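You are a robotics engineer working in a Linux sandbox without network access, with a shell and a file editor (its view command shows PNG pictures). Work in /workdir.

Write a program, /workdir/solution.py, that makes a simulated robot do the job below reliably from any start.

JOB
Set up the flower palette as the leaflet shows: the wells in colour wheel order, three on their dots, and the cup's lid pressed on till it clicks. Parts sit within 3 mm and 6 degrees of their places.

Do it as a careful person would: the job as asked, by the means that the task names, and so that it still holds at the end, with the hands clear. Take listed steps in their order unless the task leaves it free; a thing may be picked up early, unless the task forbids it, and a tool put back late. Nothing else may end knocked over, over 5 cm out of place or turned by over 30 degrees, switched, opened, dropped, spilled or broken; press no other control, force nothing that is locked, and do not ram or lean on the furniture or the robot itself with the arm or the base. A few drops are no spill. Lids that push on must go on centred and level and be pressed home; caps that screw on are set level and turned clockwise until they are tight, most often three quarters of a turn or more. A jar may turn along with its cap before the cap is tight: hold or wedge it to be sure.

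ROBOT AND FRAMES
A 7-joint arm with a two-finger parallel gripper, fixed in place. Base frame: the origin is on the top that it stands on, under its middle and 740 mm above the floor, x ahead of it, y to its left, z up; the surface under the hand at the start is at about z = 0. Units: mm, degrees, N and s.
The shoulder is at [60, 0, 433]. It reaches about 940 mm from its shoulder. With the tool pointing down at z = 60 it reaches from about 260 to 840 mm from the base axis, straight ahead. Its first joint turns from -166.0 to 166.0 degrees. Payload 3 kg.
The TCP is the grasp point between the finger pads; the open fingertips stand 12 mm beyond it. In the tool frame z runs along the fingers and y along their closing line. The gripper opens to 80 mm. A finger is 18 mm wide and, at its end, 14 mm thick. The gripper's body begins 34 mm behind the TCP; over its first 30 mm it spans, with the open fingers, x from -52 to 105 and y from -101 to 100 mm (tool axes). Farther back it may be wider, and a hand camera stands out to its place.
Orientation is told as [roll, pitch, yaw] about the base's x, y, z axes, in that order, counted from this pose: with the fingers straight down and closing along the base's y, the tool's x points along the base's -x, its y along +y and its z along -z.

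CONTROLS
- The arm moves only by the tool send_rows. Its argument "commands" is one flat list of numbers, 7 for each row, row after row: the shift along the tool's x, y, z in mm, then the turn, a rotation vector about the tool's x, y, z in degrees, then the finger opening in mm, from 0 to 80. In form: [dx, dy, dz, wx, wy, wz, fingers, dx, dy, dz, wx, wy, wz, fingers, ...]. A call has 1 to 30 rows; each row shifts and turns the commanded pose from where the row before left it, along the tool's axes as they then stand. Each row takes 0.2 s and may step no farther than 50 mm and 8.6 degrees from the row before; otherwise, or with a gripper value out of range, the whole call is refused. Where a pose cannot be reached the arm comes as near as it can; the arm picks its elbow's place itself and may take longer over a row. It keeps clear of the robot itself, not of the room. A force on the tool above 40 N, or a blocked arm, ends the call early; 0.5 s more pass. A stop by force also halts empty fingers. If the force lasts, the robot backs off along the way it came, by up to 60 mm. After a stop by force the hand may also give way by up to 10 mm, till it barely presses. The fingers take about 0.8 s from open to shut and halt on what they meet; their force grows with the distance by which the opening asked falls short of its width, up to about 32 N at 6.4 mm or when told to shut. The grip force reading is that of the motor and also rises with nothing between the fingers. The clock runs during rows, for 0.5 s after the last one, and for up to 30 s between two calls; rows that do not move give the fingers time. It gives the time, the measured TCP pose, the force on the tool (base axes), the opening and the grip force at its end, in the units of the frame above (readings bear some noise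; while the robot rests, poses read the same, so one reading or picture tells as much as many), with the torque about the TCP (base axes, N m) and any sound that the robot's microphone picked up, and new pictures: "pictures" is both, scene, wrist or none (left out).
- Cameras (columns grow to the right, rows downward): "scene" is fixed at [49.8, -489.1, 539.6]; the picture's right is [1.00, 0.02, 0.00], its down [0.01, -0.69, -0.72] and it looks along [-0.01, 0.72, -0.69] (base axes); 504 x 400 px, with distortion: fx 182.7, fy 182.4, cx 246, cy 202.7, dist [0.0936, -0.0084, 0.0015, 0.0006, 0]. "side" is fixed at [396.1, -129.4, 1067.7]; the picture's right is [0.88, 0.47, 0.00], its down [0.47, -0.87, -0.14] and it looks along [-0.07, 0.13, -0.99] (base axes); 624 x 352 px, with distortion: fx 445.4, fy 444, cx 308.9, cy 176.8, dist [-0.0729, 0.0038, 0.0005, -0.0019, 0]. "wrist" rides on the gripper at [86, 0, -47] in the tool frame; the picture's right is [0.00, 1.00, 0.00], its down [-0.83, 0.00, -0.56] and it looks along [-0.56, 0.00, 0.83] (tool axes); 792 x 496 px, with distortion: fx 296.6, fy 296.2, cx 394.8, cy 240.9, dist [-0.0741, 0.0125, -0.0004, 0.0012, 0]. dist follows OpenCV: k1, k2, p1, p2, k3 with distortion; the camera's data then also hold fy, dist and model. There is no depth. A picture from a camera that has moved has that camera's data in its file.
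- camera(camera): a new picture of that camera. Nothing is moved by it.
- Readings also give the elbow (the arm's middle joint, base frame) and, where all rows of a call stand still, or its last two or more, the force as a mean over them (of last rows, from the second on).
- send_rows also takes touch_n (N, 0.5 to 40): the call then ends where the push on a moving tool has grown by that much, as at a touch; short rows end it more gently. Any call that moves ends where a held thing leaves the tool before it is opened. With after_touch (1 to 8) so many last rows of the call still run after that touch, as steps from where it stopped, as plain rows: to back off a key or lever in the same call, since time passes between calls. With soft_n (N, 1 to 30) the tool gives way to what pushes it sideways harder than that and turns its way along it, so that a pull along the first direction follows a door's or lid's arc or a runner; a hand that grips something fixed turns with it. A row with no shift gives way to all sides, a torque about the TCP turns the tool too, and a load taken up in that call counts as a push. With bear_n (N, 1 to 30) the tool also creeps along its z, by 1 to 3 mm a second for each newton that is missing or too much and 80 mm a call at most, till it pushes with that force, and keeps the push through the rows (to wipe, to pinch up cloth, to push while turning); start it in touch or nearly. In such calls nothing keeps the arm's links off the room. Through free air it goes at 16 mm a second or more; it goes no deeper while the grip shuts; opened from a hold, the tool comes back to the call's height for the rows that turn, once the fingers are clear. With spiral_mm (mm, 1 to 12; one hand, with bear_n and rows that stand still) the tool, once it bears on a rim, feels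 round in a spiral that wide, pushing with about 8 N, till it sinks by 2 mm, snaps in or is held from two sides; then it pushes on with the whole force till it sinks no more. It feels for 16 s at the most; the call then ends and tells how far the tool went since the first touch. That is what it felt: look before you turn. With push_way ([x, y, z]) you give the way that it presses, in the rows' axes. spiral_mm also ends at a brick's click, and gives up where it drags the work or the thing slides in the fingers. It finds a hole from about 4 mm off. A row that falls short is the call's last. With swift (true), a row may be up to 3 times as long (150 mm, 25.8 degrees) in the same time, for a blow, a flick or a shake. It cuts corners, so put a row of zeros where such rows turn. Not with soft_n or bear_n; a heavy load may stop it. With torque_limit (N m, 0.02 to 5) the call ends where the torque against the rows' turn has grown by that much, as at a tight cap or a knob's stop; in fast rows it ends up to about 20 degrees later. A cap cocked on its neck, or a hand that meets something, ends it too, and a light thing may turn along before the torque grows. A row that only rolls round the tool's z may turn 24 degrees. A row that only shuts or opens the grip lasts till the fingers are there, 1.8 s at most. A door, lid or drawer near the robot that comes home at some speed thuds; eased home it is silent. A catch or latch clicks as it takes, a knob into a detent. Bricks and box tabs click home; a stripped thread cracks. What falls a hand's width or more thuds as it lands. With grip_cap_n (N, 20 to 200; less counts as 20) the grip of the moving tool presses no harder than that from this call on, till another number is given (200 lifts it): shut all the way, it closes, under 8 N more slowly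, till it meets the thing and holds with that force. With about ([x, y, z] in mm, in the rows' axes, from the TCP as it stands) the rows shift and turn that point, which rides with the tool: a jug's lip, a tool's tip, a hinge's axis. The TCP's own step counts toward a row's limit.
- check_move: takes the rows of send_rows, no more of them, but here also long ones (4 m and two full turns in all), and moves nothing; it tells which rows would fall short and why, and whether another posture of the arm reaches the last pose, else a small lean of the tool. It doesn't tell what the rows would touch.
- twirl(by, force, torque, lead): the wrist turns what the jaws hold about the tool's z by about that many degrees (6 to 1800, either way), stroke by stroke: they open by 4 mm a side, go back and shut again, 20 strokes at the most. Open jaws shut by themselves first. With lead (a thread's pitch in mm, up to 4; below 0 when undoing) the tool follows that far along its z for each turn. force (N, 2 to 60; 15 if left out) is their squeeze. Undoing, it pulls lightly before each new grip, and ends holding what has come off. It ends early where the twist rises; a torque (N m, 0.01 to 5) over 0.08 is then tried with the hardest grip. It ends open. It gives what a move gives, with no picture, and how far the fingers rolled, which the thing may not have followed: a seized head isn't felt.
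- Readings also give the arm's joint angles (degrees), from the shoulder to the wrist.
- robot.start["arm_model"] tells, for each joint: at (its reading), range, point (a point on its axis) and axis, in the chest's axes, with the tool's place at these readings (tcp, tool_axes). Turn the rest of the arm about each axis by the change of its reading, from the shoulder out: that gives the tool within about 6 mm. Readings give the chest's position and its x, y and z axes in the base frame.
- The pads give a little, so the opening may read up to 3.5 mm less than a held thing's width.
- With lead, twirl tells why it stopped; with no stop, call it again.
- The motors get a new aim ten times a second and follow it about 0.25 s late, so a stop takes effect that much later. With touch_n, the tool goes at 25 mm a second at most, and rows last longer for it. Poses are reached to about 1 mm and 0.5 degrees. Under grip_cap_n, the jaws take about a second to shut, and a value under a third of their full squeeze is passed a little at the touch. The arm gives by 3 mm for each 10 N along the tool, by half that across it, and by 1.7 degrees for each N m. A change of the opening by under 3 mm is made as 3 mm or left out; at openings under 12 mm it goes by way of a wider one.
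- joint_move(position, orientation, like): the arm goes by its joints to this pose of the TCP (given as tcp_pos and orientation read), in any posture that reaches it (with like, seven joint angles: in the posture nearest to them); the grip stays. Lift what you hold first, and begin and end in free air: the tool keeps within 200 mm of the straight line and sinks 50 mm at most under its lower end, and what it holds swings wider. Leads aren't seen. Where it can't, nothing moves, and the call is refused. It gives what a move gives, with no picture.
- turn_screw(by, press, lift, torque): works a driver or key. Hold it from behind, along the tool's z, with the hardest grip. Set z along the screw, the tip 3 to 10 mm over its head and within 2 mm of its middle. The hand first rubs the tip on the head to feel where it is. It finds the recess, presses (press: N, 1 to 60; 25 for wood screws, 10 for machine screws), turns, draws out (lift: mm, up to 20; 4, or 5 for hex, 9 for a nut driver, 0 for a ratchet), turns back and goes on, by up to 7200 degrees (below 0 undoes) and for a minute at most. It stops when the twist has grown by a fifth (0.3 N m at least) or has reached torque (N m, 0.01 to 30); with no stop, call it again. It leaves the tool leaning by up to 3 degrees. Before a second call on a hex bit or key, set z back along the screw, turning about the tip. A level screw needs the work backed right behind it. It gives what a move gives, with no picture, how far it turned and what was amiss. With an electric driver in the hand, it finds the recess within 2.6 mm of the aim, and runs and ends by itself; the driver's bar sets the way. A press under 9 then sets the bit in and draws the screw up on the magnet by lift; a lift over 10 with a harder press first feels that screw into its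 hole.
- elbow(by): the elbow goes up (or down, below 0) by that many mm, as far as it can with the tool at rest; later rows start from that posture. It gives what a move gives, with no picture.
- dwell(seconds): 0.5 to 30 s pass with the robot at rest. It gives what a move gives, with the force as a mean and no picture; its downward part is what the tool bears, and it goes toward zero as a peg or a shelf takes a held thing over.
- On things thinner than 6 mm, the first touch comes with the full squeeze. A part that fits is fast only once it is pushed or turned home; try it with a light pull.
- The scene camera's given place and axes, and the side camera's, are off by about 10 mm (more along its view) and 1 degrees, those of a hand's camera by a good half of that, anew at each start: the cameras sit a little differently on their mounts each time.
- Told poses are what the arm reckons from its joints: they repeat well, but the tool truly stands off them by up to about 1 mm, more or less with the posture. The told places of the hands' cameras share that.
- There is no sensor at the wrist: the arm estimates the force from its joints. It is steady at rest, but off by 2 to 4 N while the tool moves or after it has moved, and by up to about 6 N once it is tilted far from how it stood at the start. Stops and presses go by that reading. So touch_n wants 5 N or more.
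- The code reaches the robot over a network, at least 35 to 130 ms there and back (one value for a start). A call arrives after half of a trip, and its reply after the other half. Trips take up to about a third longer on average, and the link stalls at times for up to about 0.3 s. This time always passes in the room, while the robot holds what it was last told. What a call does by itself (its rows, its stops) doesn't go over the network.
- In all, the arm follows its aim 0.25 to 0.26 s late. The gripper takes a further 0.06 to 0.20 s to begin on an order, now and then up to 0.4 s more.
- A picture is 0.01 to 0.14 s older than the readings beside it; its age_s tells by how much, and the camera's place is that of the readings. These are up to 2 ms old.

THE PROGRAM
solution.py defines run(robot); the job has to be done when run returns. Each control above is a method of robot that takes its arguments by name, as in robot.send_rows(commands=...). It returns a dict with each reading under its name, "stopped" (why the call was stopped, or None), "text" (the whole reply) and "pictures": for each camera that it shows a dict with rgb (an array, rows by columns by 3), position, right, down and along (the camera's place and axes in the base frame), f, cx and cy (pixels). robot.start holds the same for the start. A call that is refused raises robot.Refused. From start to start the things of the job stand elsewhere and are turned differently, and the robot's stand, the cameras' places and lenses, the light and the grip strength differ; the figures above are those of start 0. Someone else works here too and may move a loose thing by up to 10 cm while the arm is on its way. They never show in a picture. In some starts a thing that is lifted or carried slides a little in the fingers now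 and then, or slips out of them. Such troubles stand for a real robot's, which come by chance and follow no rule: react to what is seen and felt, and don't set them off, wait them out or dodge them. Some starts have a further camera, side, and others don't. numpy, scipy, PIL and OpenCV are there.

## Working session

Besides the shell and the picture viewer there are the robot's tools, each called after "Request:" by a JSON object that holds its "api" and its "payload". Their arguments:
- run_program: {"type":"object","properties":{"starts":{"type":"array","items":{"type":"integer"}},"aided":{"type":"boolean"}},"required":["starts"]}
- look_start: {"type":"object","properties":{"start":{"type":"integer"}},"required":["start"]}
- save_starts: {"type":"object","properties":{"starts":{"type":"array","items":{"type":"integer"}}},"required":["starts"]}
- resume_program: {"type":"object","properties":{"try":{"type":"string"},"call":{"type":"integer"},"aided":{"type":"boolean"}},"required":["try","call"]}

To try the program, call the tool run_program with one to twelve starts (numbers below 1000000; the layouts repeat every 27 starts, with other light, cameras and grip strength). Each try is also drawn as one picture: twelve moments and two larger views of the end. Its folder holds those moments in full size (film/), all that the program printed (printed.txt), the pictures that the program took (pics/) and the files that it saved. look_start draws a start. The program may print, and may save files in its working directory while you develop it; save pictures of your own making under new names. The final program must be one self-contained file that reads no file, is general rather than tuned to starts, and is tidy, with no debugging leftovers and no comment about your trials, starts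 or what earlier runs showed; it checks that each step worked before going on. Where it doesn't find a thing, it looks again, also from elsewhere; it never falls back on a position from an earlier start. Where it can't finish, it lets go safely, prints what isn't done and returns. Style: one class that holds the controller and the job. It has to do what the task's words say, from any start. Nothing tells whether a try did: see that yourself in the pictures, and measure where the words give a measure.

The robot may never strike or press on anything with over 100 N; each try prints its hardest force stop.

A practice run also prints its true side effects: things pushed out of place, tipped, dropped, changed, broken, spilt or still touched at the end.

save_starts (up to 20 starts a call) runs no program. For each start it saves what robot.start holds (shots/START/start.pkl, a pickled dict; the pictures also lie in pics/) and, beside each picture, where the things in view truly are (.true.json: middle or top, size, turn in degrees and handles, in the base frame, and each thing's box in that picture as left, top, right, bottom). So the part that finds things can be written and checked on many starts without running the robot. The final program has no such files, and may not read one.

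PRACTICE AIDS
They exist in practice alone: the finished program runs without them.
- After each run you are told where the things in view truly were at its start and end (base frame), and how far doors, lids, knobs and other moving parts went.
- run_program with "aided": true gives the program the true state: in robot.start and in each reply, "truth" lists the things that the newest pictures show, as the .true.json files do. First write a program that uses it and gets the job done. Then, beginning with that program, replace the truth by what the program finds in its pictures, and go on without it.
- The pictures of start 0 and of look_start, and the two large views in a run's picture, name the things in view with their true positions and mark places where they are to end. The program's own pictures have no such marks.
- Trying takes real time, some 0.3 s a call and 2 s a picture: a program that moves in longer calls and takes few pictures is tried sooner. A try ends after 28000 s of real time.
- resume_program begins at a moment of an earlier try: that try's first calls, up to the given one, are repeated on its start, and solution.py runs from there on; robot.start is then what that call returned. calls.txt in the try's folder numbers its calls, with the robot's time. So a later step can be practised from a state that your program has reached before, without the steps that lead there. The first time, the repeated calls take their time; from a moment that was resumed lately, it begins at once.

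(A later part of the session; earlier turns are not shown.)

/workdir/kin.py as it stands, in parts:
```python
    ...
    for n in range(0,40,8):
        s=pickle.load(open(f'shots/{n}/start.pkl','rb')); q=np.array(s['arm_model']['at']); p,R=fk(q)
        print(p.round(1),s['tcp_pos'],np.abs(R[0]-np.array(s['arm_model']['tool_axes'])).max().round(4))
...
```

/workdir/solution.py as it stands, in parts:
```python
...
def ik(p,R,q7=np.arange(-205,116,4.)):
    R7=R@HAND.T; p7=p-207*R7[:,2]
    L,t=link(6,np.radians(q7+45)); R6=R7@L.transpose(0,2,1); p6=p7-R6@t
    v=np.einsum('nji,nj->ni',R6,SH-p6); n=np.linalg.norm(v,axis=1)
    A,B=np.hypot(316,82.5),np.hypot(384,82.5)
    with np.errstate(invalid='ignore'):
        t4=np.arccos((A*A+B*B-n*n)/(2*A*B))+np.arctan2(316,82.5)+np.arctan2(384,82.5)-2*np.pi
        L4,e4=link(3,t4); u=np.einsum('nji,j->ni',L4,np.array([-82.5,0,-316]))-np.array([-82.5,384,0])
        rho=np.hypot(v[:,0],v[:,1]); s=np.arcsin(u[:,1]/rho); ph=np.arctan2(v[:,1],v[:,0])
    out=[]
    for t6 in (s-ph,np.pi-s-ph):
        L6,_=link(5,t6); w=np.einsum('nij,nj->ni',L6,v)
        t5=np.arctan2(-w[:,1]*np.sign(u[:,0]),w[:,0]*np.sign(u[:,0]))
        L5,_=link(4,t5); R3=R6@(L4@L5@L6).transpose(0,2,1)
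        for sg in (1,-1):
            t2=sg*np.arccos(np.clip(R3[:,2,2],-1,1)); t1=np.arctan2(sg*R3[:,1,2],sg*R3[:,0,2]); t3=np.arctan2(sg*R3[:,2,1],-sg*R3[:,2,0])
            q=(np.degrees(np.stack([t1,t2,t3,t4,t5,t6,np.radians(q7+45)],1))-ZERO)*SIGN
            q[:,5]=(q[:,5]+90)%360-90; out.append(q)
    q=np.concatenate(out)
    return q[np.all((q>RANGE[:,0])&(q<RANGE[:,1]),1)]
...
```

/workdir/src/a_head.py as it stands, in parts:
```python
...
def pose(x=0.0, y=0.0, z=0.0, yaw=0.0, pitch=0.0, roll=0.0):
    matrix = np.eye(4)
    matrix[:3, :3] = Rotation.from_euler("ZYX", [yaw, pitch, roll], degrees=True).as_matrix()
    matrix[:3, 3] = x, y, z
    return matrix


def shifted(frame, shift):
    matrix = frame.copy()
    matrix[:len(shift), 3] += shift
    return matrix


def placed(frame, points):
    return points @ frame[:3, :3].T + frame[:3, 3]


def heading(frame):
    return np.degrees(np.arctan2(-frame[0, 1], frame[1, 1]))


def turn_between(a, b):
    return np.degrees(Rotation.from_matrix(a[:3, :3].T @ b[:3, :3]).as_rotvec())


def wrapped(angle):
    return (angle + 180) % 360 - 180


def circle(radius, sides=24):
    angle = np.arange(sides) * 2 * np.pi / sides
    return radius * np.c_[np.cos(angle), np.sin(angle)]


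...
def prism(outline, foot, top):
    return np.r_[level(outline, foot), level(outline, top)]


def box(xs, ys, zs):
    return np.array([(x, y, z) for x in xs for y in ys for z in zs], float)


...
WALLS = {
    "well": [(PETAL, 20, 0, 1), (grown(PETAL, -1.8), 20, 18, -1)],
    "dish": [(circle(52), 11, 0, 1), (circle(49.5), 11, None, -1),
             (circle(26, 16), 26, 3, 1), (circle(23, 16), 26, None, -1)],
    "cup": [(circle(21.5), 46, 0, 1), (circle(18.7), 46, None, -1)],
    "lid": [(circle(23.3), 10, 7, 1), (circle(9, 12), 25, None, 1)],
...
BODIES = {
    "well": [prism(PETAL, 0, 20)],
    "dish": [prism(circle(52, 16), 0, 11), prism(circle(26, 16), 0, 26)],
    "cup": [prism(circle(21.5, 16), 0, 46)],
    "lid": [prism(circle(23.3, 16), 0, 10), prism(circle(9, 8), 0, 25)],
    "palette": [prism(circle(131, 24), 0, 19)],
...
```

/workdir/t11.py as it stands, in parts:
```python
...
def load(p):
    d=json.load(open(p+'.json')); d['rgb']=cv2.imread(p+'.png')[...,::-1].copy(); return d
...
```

View /workdir/pics/m1.png

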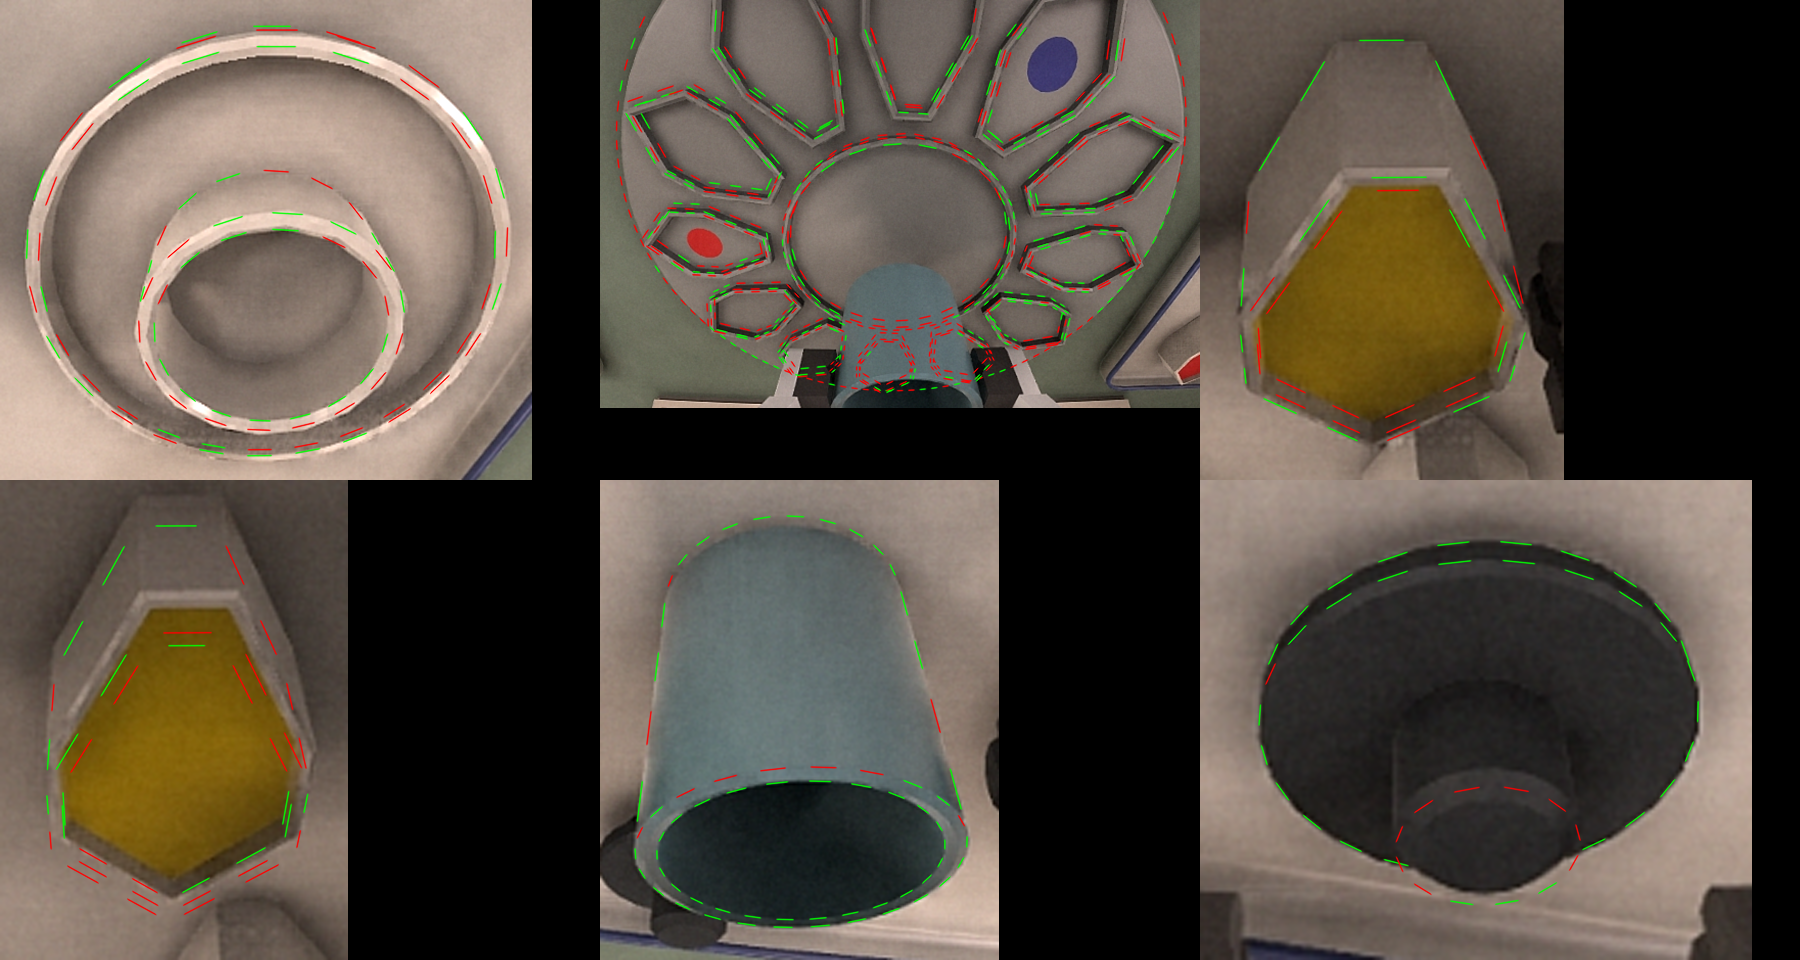

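```bash
cd /workdir; grep -h "stopped" runs/006_start8/printed.txt runs/004_start8/printed.txt | cut -c100-700 | head -8; python3 -c "
import pickle
L=pickle.load(open('runs/006_start8/log.pkl','rb'))
for l in L:
    if l['stopped']: print(repr(l['stopped'])); print([k for k in l]); break
"
```

```text
q [-44, 39, 7, 146, 40, -7, -78] ["stopped in row 1: the force on the tool changed by as much as was asked; the commanded pose now lies on the row's line, as far along as the tool got"]
9 q [-10, 41, 24, 149, 66, -17, -54] ["stopped in row 1: the force on the tool changed by as much as was asked; the commanded pose now lies on the row's line, as far along as the tool got"]
26, 34, -6, 150, 144, 6, -122] ["stopped in row 1: the force on the tool changed by as much as was asked; the commanded pose now lies on the row's line, as far along as the tool got"]
37, 29, -12, 156, 128, 7, -101] ['heard: snap', "stopped in row 1: the force on the tool changed by as much as was asked; the commanded pose now lies on the row's line, as far along as the tool got"]
.1 q [-1, 44, 28, 154, 54, -24, -88] ["stopped in row 1: the force on the tool changed by as much as was asked; the commanded pose now lies on the row's line, as far along as the tool got"]
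0 q [2, 43, 26, 153, 56, -21, -89] ['stops so far: 1, the hardest at 47 N', 'stopped in row 1: the force on the tool passed its limit at 47 N (the readings are from after the stop); the commanded pose is now the measured one']
 q [2, 43, 25, 152, 56, -20, -89] ['stops so far: 2, the hardest at 72 N', 'stopped in row 1: the force on the tool passed its limit at 72 N (the readings are from after the stop); the commanded pose is now the measured one']
 q [5, 42, 23, 151, 57, -18, -90] ['stops so far: 3, the hardest at 72 N', 'stopped in row 1: the force on the tool passed its limit at 71 N (the readings are from after the stop); the commanded pose is now the measured one']
"stopped in row 1: the force on the tool changed by as much as was asked; the commanded pose now lies on the row's line, as far along as the tool got"
['stopped', 'text', 't', 'tcp_pos', 'orientation', 'wrist_force', 'wrist_torque', 'grip_width', 'grasp_force', 'joint angles', 'elbow', "joints allow a turn about the tool's z of", 'chest position', 'chest axes', 'stopped in row 1', 'truth', 'pictures']
```

```bash
cd /workdir; cat >> src/a_head.py <<'E'

# The arm. The hand frame is the tool frame turned over: z runs up the fingers, x to the camera.
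LINKS = [(0, 333, 0), (0, 0, -90), (0, 316, 90), (82.5, 0, 90), (-82.5, 384, -90), (0, 0, 90), (88, 0, 90)]
JOINT_SIGN = np.array([1, 1, 1, -1, 1, -1, 1])
JOINT_ZERO = np.array([0, 0, 0, 0, 0, 180, 45])
ARM_FOOT = pose(60, 0, 100)
SHOULDER = np.array([60, 0, 433.0])
FLANGE = pose(z=207, yaw=135, roll=180)
CAMERA = np.array([86, 0, 47.0])
PLATE = box((-193, 147), (-130, 216), (70, 100))
POLE = prism(circle(35, 8) + (-160, 185), 100, 1500)
HAND = [box((-20, 20), (-102, 102), (36, 116)), box((-52, -20), (-16, 16), (49, 87))] + [
    np.array([(x, y, z) for x, z in side for y in (-15, 15)], float)
    for side in ([(79, 68), (100, 55), (94, 90), (114, 75)], [(20, 96), (20, 110), (84, 76), (94, 90)])]
FINGER = [box((-9, 9), (0, 14), (-12, 20)), box((-10, 10), (0, 31), (20, 36))]
# Balls that cover the arm: link (0 is the base), x, y, z in the link's frame, radius.
BALLS = np.array([
    (0, 0, 0, 50, 78), (0, -60, 0, 50, 80), (0, 0, 0, 100, 65), (0, -100, 0, 50, 70),
    (1, 0, -80, 0, 60), (1, 0, -30, 0, 60), (1, 0, -20, -60, 60), (1, 0, 0, -120, 60), (1, 0, 0, -170, 60),
    (2, 0, 0, 30, 60), (2, 0, 0, 80, 60), (2, 0, -60, 20, 60), (2, 0, -120, 0, 60), (2, 0, -170, 0, 60),
    (3, 0, 0, -100, 60), (3, 80, 60, 0, 55), (4, 0, 0, 60, 55), (4, -80, 80, 0, 60),
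    (5, 0, 0, -220, 60), (5, 0, 50, -180, 50), (5, 0, 85, -120, 35), (5, 0, 92, -70, 35), (5, 0, 65, 0, 62),
    (6, 0, 0, 0, 50), (6, 80, -10, 0, 50), (6, 80, 35, 0, 52), (7, 0, 0, 70, 50), (7, 45, 45, 85, 32)])
E
cat > src/b_motion.py <<'E'


class PaletteJob:
    """Drives the arm through the job, with the wrist camera as its eye."""

    def __init__(self, robot):
        self.robot = robot
        self.reply = robot.start
        self.range = np.array(robot.start["arm_model"]["range"], float)
        self.aim = self.hand()
        self.opening = 80.0
        self.mount = np.zeros(6)
        self.white = np.ones(3, np.float32)
        self.edges = {kind: self.edge_model(walls) for kind, walls in WALLS.items()}
        self.bodies = {kind: [self.solid(body) for body in bodies] for kind, bodies in BODIES.items()}
        self.hand_solids = [self.solid(block) for block in HAND]
        self.finger_solids = [self.solid(block) for block in FINGER]
        self.hand_skin = np.concatenate([self.skin(block) for block in HAND])
        self.finger_skin = np.concatenate([self.skin(block) for block in FINGER])
        self.stand = [(np.eye(4), self.solid(block)) for block in (PLATE, POLE)]
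        self.furniture = []
        self.parts = {}
        self.home = set()
        self.spots = []
        self.held = None

    # Geometry: a solid is a convex body, given by the directions and distances of its bounding planes.

    @staticmethod
    def solid(corners):
        ways = np.delete(box((-1, 0, 1), (-1, 0, 1), (-1, 0, 1)), 13, 0)
        ways = np.r_[ConvexHull(corners).equations[:, :3], ways]
        ways = np.unique(np.round(ways / np.linalg.norm(ways, axis=1)[:, None], 4), axis=0)
        return ways, (corners @ ways.T).max(0)

    @staticmethod
    def skin(corners):
        """Points about 10 mm apart along the edges of a block of eight corners."""
        pairs = [(corners[i], corners[i | bit]) for i in range(8) for bit in (1, 2, 4) if not i & bit]
        return np.concatenate([np.linspace(a, b, int(np.linalg.norm(b - a) / 10) + 2) for a, b in pairs])

    @staticmethod
    def gaps(points, solids):
        """How far each point is from the nearest of the (frame, solid) pairs."""
        nearest = np.full(points.shape[:-1], np.inf)
        for frame, (ways, limits) in solids:
            beyond = (points - frame[:3, 3]) @ (frame[:3, :3] @ ways.T) - limits
            nearest = np.minimum(nearest, beyond.max(-1))
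        return nearest

    @staticmethod
    def hidden(eye, points, solids, margin=0.0):
        """Which points cannot be seen from the eye for one of the solids, grown by the margin."""
        blocked = np.zeros(len(points), bool)
        for frame, (ways, limits) in solids:
            ways = frame[:3, :3] @ ways.T
            rate = (eye - points) @ ways + 1e-9
            share = (limits + margin - (points - frame[:3, 3]) @ ways) / rate
            enters = np.where(rate < 0, share, 0).max(1).clip(0, None)
            blocked |= enters < np.where(rate > 0, share, 1).min(1).clip(None, 1)
        return blocked

    @staticmethod
    def kind(name):
        return "well" if name in PAINTS else name

    def things(self, *but):
        """The solids of the parts that stand about."""
        but += (self.held.name,) if self.held else ()
        return [(frame, body) for name, frame in self.parts.items() if name not in but
                for body in self.bodies[self.kind(name)]]

    # Kinematics and clearances.

    @staticmethod
    def link(index, angles):
        a, d, alpha = LINKS[index]
        turn = np.tile(pose(z=d), (len(angles), 1, 1))
        turn[:, 0, 0] = turn[:, 1, 1] = np.cos(angles)
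        turn[:, 1, 0] = np.sin(angles)
        turn[:, 0, 1] = -np.sin(angles)
        return pose(a, roll=alpha) @ turn

    def frames(self, joints):
        """The frames of the base, the seven links and the hand, for each row of joint readings."""
        angles = np.radians(joints * JOINT_SIGN + JOINT_ZERO)
        frames = [np.tile(ARM_FOOT, (len(joints), 1, 1))]
        for index in range(7):
            frames.append(frames[-1] @ self.link(index, angles[:, index]))
        return np.stack(frames + [frames[-1] @ FLANGE], 1)

    def solve(self, hand):
        """Joint readings that give this pose of the hand, one set for every few degrees of the last joint."""
        t7 = np.radians(np.arange(*self.range[6], 3.0) + JOINT_ZERO[6])
        sixth = hand @ np.linalg.inv(FLANGE) @ np.linalg.inv(self.link(6, t7))
        v = np.einsum("nji,nj->ni", sixth[:, :3, :3], SHOULDER - sixth[:, :3, 3])
        offset, upper, fore = LINKS[3][0], LINKS[2][1], LINKS[4][1]
        a, b = np.hypot(upper, offset), np.hypot(fore, offset)
        solutions = []
        with np.errstate(invalid="ignore"):
            t4 = np.arccos((a * a + b * b - (v * v).sum(1)) / (2 * a * b))
            t4 += np.arctan2(upper, offset) + np.arctan2(fore, offset) - 2 * np.pi
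            elbow = self.link(3, t4)
            u = np.array([-offset, 0, -upper]) @ elbow[:, :3, :3] - (-offset, fore, 0)
            bend = np.arcsin(u[:, 1] / np.hypot(v[:, 0], v[:, 1]))
            for t6 in np.array([bend, np.pi - bend]) - np.arctan2(v[:, 1], v[:, 0]):
                wrist = self.link(5, t6)
                w = np.einsum("nij,nj->ni", wrist[:, :3, :3], v) * np.sign(u[:, :1])
                t5 = np.arctan2(-w[:, 1], w[:, 0])
                third = sixth[:, :3, :3] @ (elbow @ self.link(4, t5) @ wrist)[:, :3, :3].transpose(0, 2, 1)
                for side in (1, -1):
                    t1 = np.arctan2(side * third[:, 1, 2], side * third[:, 0, 2])
                    t2 = side * np.arccos(third[:, 2, 2].clip(-1, 1))
                    t3 = np.arctan2(side * third[:, 2, 1], -side * third[:, 2, 0])
                    solutions.append(np.c_[t1, t2, t3, t4, t5, t6, t7])
        joints = (np.degrees(np.concatenate(solutions)) - JOINT_ZERO) * JOINT_SIGN
        joints[:, 5] = wrapped(joints[:, 5] - 90) + 90
        return joints[((joints > self.range[:, 0] + 3) & (joints < self.range[:, 1] - 3)).all(1)]

    def arm_room(self, frames):
        """The links' spare clearance to the robot itself and to the furniture, for each posture."""
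        link, radius = BALLS[:, 0], BALLS[:, 4]
        balls = np.einsum("nbij,bj->nbi", frames[:, link, :3], np.c_[BALLS[:, 1:4], np.ones(len(BALLS))])
        trunk, wrist, moving = link <= 2, link >= 5, link >= 3
        apart = np.linalg.norm(balls[:, trunk, None] - balls[:, None, wrist], axis=-1)
        apart -= radius[trunk, None] + radius[wrist]
        hand = frames[:, -1]
        in_hand = (balls[:, link <= 5] - hand[:, None, :3, 3]) @ hand[:, :3, :3]
        to_hand = self.gaps(in_hand, [(np.eye(4), solid) for solid in self.hand_solids]) - radius[link <= 5]
        to_room = self.gaps(balls[:, moving], self.stand + self.furniture) - radius[moving]
        to_table = balls[:, moving, 2] - radius[moving] - 55
        return np.c_[apart.min(1), to_hand, to_room - 5, to_table].min(1) - 14

    def hand_room(self, hands, opening, load=None, things=(), margin=1.0):
        """The spare clearance of the hand and its load, for each pose; the margin is kept from the things."""
        hands = np.asarray(hands)
        finger = self.finger_skin + (0, opening / 2, 0)
        skin = np.r_[self.hand_skin, finger, finger * (1, -1, 1)]
        bare = len(skin)
        if load is not None:
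            skin = np.r_[skin, placed(load.grip, np.concatenate(BODIES[self.kind(load.name)]))]
        points = skin @ hands[:, :3, :3].transpose(0, 2, 1) + hands[:, None, :3, 3]
        room = np.minimum(self.gaps(points, self.stand[:1]) - 7, self.gaps(points, self.furniture) - 9)
        room[:, :bare] = np.minimum(room[:, :bare], points[:, :bare, 2] - 4)
        corners = (PLATE - hands[:, None, :3, 3]) @ hands[:, :3, :3]
        poked = self.gaps(corners, [(np.eye(4), solid) for solid in self.hand_solids]) - 7
        if margin <= 1:
            points[:, bare:, 2] = np.inf
        for thing in things:
            near = (points[..., 2] < 95) & (np.abs(points[..., :2] - thing[0][:2, 3]).max(-1) < thing[1][1].max() + 15)
            room[near] = np.minimum(room[near], self.gaps(points[near], [thing]) - margin)
        return np.c_[room, poked].min(1)

    def postures(self, hand):
        """The clear postures for a pose of the hand, and how awkward each is."""
        joints = self.solve(hand)
        if not len(joints):
            return joints, np.zeros(0)
        room = self.arm_room(self.frames(joints))
        play = np.minimum(joints - self.range[:, 0], self.range[:, 1] - joints)
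        cost = (np.abs(joints[:, [2, 4]]) @ (0.8, 0.4) + 3 * (25 - room).clip(0, None)
                + 4 * (10 - play).clip(0, None).sum(1))
        return joints[room > 0], cost[room > 0]

    # Motion.

    def hand(self):
        roll, pitch, yaw = self.reply["orientation"]
        return pose(*self.reply["tcp_pos"], yaw, pitch, roll) @ pose(yaw=180)

    def joints(self):
        return np.array(self.reply["joint angles"], float)

    def rows_to(self, goals, step):
        rows, here = [], self.aim
        for goal in goals:
            shift, turn = goal[:3, 3] - here[:3, 3], turn_between(here, goal)
            count = int(max(np.linalg.norm(shift) / step, np.linalg.norm(turn) / 7)) + 1
            axes = here[:3, :3]
            for _ in range(count):
                rows += [*(shift @ axes / count * (1, -1, -1)), *(turn / count * (1, -1, -1)), self.opening]
                axes = axes @ Rotation.from_rotvec(turn / count, degrees=True).as_matrix()
            here = goal
        return [float(number) for number in rows]

    def reachable(self, *goals):
        return "fall short" not in self.robot.check_move(commands=self.rows_to(goals, 25))["text"]

    def glide(self, *goals, step=25.0, touch=None, pictures="none"):
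        """Move the hand in straight lines. Returns whether it got there without a stop."""
        begin = self.aim
        guard = {"touch_n": touch} if touch else {}
        self.reply = self.robot.send_rows(commands=self.rows_to(goals, step), pictures=pictures, **guard)
        self.aim = goals[-1]
        if "on the row's line" in (self.reply["stopped"] or "") and len(goals) == 1:
            line = self.aim[:3, 3] - begin[:3, 3]
            share = (self.hand()[:3, 3] - begin[:3, 3]) @ line / max(line @ line, 1e-6)
            self.aim = shifted(self.aim, (np.clip(share, 0, 1) - 1) * line)
        elif self.reply["stopped"]:
            self.aim = self.hand()
        self.check_hold()
        return not self.reply["stopped"]

    def check_hold(self):
        if self.held and self.reply["grip_width"] < self.held.width - 4:
            name, self.parts[self.held.name] = self.held.name, self.hand() @ self.held.grip
            self.held = None
            raise RuntimeError(f"the {name} slipped out of the fingers")

    def fingers(self, opening, pictures="none"):
        self.opening = float(opening)
        self.glide(self.aim, pictures=pictures)

    def path_is_clear(self, way):
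        """Whether straight joint moves through these postures keep their distance from everything."""
        joints = np.concatenate([np.linspace(a, b, int(np.abs(b - a).max() / 2.5) + 3) for a, b in zip(way, way[1:])])
        frames = self.frames(joints)
        room = self.arm_room(frames)
        if room.min() < min(0, room[0] - 1):
            return False
        room = self.hand_room(frames[:, -1], self.reply["grip_width"], self.held, self.things(), 8)
        return room.min() >= min(0, room[0] - 0.5, room[-1] - 0.5) and frames[:, -1, 2, 3].min() > min(
            55, frames[0, -1, 2, 3] - 2, frames[-1, -1, 2, 3] - 2)

    def route(self, goal):
        """Postures that lead to the goal round the base, low and without tipping what is held."""
        start = self.joints()
        if not self.held and self.path_is_clear([start, goal]):
            return [goal]
        hands = self.frames(np.linspace(start, goal, 25))[:, -1]
        yaws = np.unwrap([heading(hand) for hand in hands], period=360)[[0, -1]]
        x, y, z = (hands[[0, -1], :3, 3] - SHOULDER * (1, 1, 0)).T
        ends = np.c_[np.hypot(x, y), np.arctan2(y, x), z, yaws, -np.degrees(np.arcsin(hands[[0, -1], 2, 0]))]
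        count = int(np.abs(goal - start).max() / 40) + 1
        detours = [(lift, push, whole) for lift in (0, 20, 45, 90, 160) for push in (0, 40, -40, 90, -90, 150)
                   for whole in (False, True)]
        for lift, push, whole in sorted(detours, key=lambda d: d[0] + 0.3 * abs(d[1]) + 10 * d[2]):
            shares = np.linspace(0, 1, count + 1 + bool(lift or push or whole))
            way = [start]
            for share in shares if whole else shares[1:-1]:
                radius, bearing, height, yaw, pitch = ends[0] + share * (ends[1] - ends[0])
                place = SHOULDER[:2] + (radius + push) * np.array([np.cos(bearing), np.sin(bearing)])
                joints, cost = self.postures(pose(*place, height + lift, yaw, pitch))
                if not len(joints):
                    break
                way.append(joints[(np.abs(joints - start - share * (goal - start)).sum(1) + 0.3 * cost).argmin()])
            else:
                if self.path_is_clear(way + [goal]):
                    return way[1:] + [goal]
        return None

    def travel(self, goal):
        """Go through free air to a posture. Returns whether there was a way."""
        way = self.route(goal)
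        for joints in way or ():
            hand = self.frames(joints[None])[0, -1]
            orientation = Rotation.from_matrix((hand @ pose(yaw=180))[:3, :3]).as_euler("xyz", degrees=True)
            try:
                self.reply = self.robot.joint_move(
                    position=hand[:3, 3].tolist(), orientation=orientation.tolist(), like=joints.tolist())
            except self.robot.Refused:
                return False
            self.aim = self.hand() if self.reply["stopped"] else hand
            self.check_hold()
            if self.reply["stopped"]:
                raise RuntimeError("the arm was stopped on its way")
        return way is not None

    def go_to(self, hands):
        """Travel to the handiest of these poses of the hand. Returns whether one was reached."""
        options = []
        for hand in hands:
            if self.hand_room([hand], self.opening, self.held, self.things(), 15)[0] > 5:
                joints, cost = self.postures(hand)
                cost = cost + 0.25 * np.abs(joints - self.joints()).sum(1)
                options += [(cost.min(), joints[cost.argmin()])] if len(joints) else []
        return any(self.travel(joints) for _, joints in sorted(options, key=lambda option: option[0])[:4])
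E
cat > src/c_tmp.py <<'E'
    edge_model=staticmethod(lambda w:None)
PAINTS=dict.fromkeys('yellow amber orange red rose plum violet ultramarine'.split()+['sky blue','teal','green','lime'])
def run(robot):
    import time
    j=PaletteJob(robot); T={t['name']:t for t in robot.start['truth']}
    P=lambda n:pose(*T[n]['centre'][:2],T[n]['foot_top_z'][0],T[n]['yaw']+90)
    j.parts={'palette':P('palette base'),'dish':P('round mixing dish'),'cup':P('dipper cup'),'lid':P('dipper lid'),**{n:P(n+' well') for n in PAINTS}}
    f=j.parts['palette']; j.furniture=[(f,j.solid(np.r_[box((165,360),(-300,300),(0,)),box((262,),(-300,300),(265,))])),(f,j.solid(box((180,500),(-900,900),(560,800))))]
    def shot(name,z,dist,yaw,lean):
        R=pose(yaw=yaw,pitch=-lean); ax=R[:3,:3]@[-.45,0,-.89]; p=j.parts[name][:3,3]+[0,0,z]-dist*ax-R[:3,:3]@CAMERA
        t=time.time(); ok=j.go_to([shifted(R,p)])
        if ok: j.fingers(80,'wrist')
        print(name,yaw,lean,ok,j.reply['t'],round(time.time()-t,1),np.round(j.joints()).astype(int).tolist())
    for yaw,lean,d in ((180,20,270),(180,35,250),(180,5,260),(120,20,260),(60,20,260),(0,25,260),(240,20,260),(290,20,260),(180,25,160),(110,10,170),(250,10,170),(30,25,160)): shot('palette',14,d,yaw,lean)
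    for n in ('yellow','dish','cup','lid'):
        for yaw,lean in ((180,0),(180,27),(100,10),(20,0),(270,10)): shot(n,{'cup':40}.get(n,20),150 if lean>20 else 140,yaw,lean)
E
cat src/a_head.py src/b_motion.py src/c_tmp.py > solution.py; python3 -c "
import solution,pickle,numpy as np
class R: start=pickle.load(open('shots/8/start.pkl','rb'))
j=solution.PaletteJob(R); h=j.hand(); print(np.abs(j.frames(j.joints()[None])[0,-1]-h).max()); Q,c=j.postures(h); print(len(Q),np.abs(j.frames(Q)[:,-1]-h).max(),Q[c.argmin()].round(),j.hand_room([h],80))
import time;t=time.time();j.postures(h);print(time.time()-t);t=time.time();j.hand_room([h],80);print(time.time()-t,len(j.hand_skin),len(j.finger_skin))"
```

```text
0.34265054808238915
45 5.115907697472721e-13 [ 65. -17.  -2. 150.  -1.  47.  64.] [235.82987921]
0.002097606658935547
0.0001480579376220703 330 92
```

Request:
{"api": "run_program", "payload": {"starts": [35], "aided": true}}

```text
start 35: the program crashed; ended at 0 s after 0 calls; force stops 0; side effects: none; picture: runs/010_start35/film.png
truly, at the start (base frame, mm): palette base middle [295.0, 25.0, 10.0], turned -93.0 degrees; yellow well middle [300.0, 312.0, 14.0], turned -104.0 degrees; amber well middle [191.0, -286.0, 14.0], turned -104.0 degrees; orange well middle [214.0, 254.0, 14.0], turned 175.0 degrees; red well middle [383.0, 235.0, 14.0], turned -93.0 degrees; rose well middle [302.0, 386.0, 14.0], turned -81.0 degrees; plum well middle [388.0, 383.0, 14.0], turned -94.0 degrees; violet well middle [173.0, -357.0, 14.0], turned -94.0 degrees; ultramarine well middle [216.0, 389.0, 14.0], turned -95.0 degrees; sky blue well middle [297.0, 238.0, 14.0], turned -83.0 degrees; teal well middle [210.0, -214.0, 14.0], turned -108.0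 degrees; lime well middle [386.0, 309.0, 14.0], turned -97.0 degrees; round mixing dish middle [331.0, -268.0, 17.0], turned 76.0 degrees; dipper cup middle [263.0, -372.0, 27.0], turned 76.0 degrees; dipper lid middle [344.0, -393.0, 17.0], turned 76.0 degrees; petal well tray middle [300.0, 312.0, 7.0], turned -92.0 degrees
truly, at the end (base frame, mm): palette base middle [295.0, 25.0, 10.0], turned -93.0 degrees; yellow well middle [300.0, 312.0, 14.0], turned -104.0 degrees; amber well middle [191.0, -286.0, 14.0], turned -104.0 degrees; orange well middle [214.0, 254.0, 14.0], turned 175.0 degrees; red well middle [383.0, 235.0, 14.0], turned -93.0 degrees; rose well middle [302.0, 386.0, 14.0], turned -81.0 degrees; plum well middle [388.0, 383.0, 14.0], turned -94.0 degrees; violet well middle [173.0, -357.0, 14.0], turned -94.0 degrees; ultramarine well middle [216.0, 389.0, 14.0], turned -95.0 degrees; sky blue well middle [297.0, 238.0, 14.0], turned -83.0 degrees; teal well middle [210.0, -214.0, 14.0], turned -108.0 degrees; lime well middle [386.0, 309.0, 14.0], turned -97.0 degrees; round mixing dish middle [331.0, -268.0, 17.0], turned 76.0 degrees; dipper cup middle [263.0, -372.0, 27.0], turned 76.0 degrees; dipper lid middle [344.0, -393.0, 17.0], turned 76.0 degrees; petal well tray middle [300.0, 312.0, 7.0], turned -92.0 degrees
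Traceback (most recent call last):
  File "solution.py", line 399, in run
    j.parts={'palette':P('palette base'),'dish':P('round mixing dish'),'cup':P('dipper cup'),'lid':P('dipper lid'),**{n:P(n+' well') for n in PAINTS}}
                                                                                                                        ~^^^^^^^^^^^
  File "solution.py", line 398, in <lambda>
    P=lambda n:pose(*T[n]['centre'][:2],T[n]['foot_top_z'][0],T[n]['yaw']+90)
                     ~^^^
KeyError: 'green well'
```

```bash
cd /workdir; sed -i "s/for n in PAINTS}}/for n in PAINTS if n+' well' in T}}/" src/c_tmp.py; cat src/a_head.py src/b_motion.py src/c_tmp.py > solution.py
```

```text
(no output)
```

Request:
{"api": "run_program", "payload": {"starts": [8], "aided": true}}

```text
start 8: the program ran to its end; ended at 144 s after 73 calls; force stops 0; side effects: none; picture: runs/011_start8/film.png
truly, at the start (base frame, mm): palette base middle [295.0, 25.0, 10.0], turned -93.0 degrees; yellow well middle [300.0, 312.0, 14.0], turned -104.0 degrees; amber well middle [191.0, -286.0, 14.0], turned -104.0 degrees; orange well middle [214.0, 254.0, 14.0], turned 175.0 degrees; red well middle [383.0, 235.0, 14.0], turned -93.0 degrees; rose well middle [302.0, 386.0, 14.0], turned -81.0 degrees; plum well middle [388.0, 383.0, 14.0], turned -94.0 degrees; violet well middle [173.0, -357.0, 14.0], turned -94.0 degrees; ultramarine well middle [216.0, 389.0, 14.0], turned -95.0 degrees; sky blue well middle [297.0, 238.0, 14.0], turned -83.0 degrees; teal well middle [210.0, -214.0, 14.0], turned -108.0 degrees; green well middle [94.0, 238.0, 10.0], turned 27.0 degrees; lime well middle [386.0, 309.0, 14.0], turned -97.0 degrees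; round mixing dish middle [331.0, -268.0, 17.0], turned 76.0 degrees; dipper cup middle [263.0, -372.0, 27.0], turned 76.0 degrees; dipper lid middle [344.0, -393.0, 17.0], turned 76.0 degrees
truly, at the end (base frame, mm): palette base middle [295.0, 25.0, 10.0], turned -93.0 degrees; yellow well middle [300.0, 312.0, 14.0], turned -104.0 degrees; amber well middle [191.0, -286.0, 14.0], turned -104.0 degrees; orange well middle [214.0, 254.0, 14.0], turned 175.0 degrees; red well middle [383.0, 235.0, 14.0], turned -93.0 degrees; rose well middle [302.0, 386.0, 14.0], turned -81.0 degrees; plum well middle [388.0, 383.0, 14.0], turned -94.0 degrees; violet well middle [173.0, -357.0, 14.0], turned -94.0 degrees; ultramarine well middle [216.0, 389.0, 14.0], turned -95.0 degrees; sky blue well middle [297.0, 238.0, 14.0], turned -83.0 degrees; teal well middle [210.0, -214.0, 14.0], turned -108.0 degrees; green well middle [94.0, 238.0, 10.0], turned 27.0 degrees; lime well middle [386.0, 309.0, 14.0], turned -97.0 degrees; round mixing dish middle [331.0, -268.0, 17.0], turned 76.0 degrees; dipper cup middle [263.0, -372.0, 27.0], turned 76.0 degrees; dipper lid middle [344.0, -393.0, 17.0], turned 76.0 degrees
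palette 180 20 True 3.0 1.8 [13, -8, -9, 166, 0, 42, 4]
palette 180 35 True 5.1 1.4 [6, 13, -3, 147, 3, 56, 1]
palette 180 5 True 14.3 4.6 [-51, 14, 66, 156, 152, -26, -140]
palette 120 20 True 19.5 2.9 [-54, -17, 55, 171, 49, 42, 14]
palette 60 20 True 33.8 7.5 [-79, 6, 36, 171, -118, -18, -165]
palette 0 25 False 33.8 0.0 [-79, 6, 36, 171, -118, -18, -165]
palette 240 20 True 45.9 6.6 [11, -10, 6, 171, -22, 35, -23]
palette 290 20 True 51.5 3.2 [22, 12, 24, 160, 128, -29, -193]
palette 180 25 True 57.6 3.2 [4, 21, 0, 155, 3, 28, 1]
palette 110 10 True 61.0 2.3 [-2, 15, 13, 167, 82, 7, -2]
palette 250 10 True 66.2 3.3 [6, 14, -5, 167, -74, 8, 4]
palette 30 25 False 66.2 0.0 [6, 14, -5, 167, -74, 8, 4]
yellow 180 0 True 69.5 2.1 [50, 25, 0, 151, 0, 4, 50]
yellow 180 27 True 71.9 2.0 [38, 32, 4, 132, 25, 40, 20]
yellow 100 10 True 75.3 2.2 [62, 26, -3, 147, 94, 8, 46]
yellow 20 0 True 81.5 3.3 [54, 23, 0, 156, -1, 0, -145]
yellow 270 10 True 86.2 2.6 [49, 27, 5, 142, -24, 20, -14]
dish 180 0 True 93.3 3.7 [-56, 25, 7, 151, -34, 5, -16]
dish 180 27 False 93.3 0.0 [-56, 25, 7, 151, -34, 5, -16]
dish 100 10 True 95.8 1.6 [-57, 26, 8, 145, 6, 18, 25]
dish 20 0 True 98.8 1.9 [-36, 24, -3, 154, 37, 2, 84]
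dish 270 10 True 105.8 3.5 [-22, 27, -7, 160, 28, -12, -145]
cup 180 0 True 109.5 2.1 [-59, 23, 0, 147, 0, 10, -59]
cup 180 27 True 111.9 2.0 [-50, 30, 0, 130, -30, 42, -24]
cup 100 10 True 114.3 2.2 [-61, 27, -2, 136, 8, 27, 10]
cup 20 0 True 117.6 2.2 [-54, 22, -7, 149, 17, 9, 83]
cup 270 10 True 124.8 3.7 [-40, 24, -15, 158, 1, -9, -144]
lid 180 0 True 128.7 2.2 [-51, 31, 0, 134, 1, 14, -53]
lid 180 27 True 131.0 1.7 [-40, 40, -4, 114, -22, 48, -26]
lid 100 10 True 133.5 1.7 [-55, 35, -1, 124, 10, 31, 15]
lid 20 0 True 136.8 2.1 [-41, 31, -12, 137, 25, 14, 85]
lid 270 10 True 143.5 3.6 [-36, 31, -14, 146, -7, -3, -130]
```

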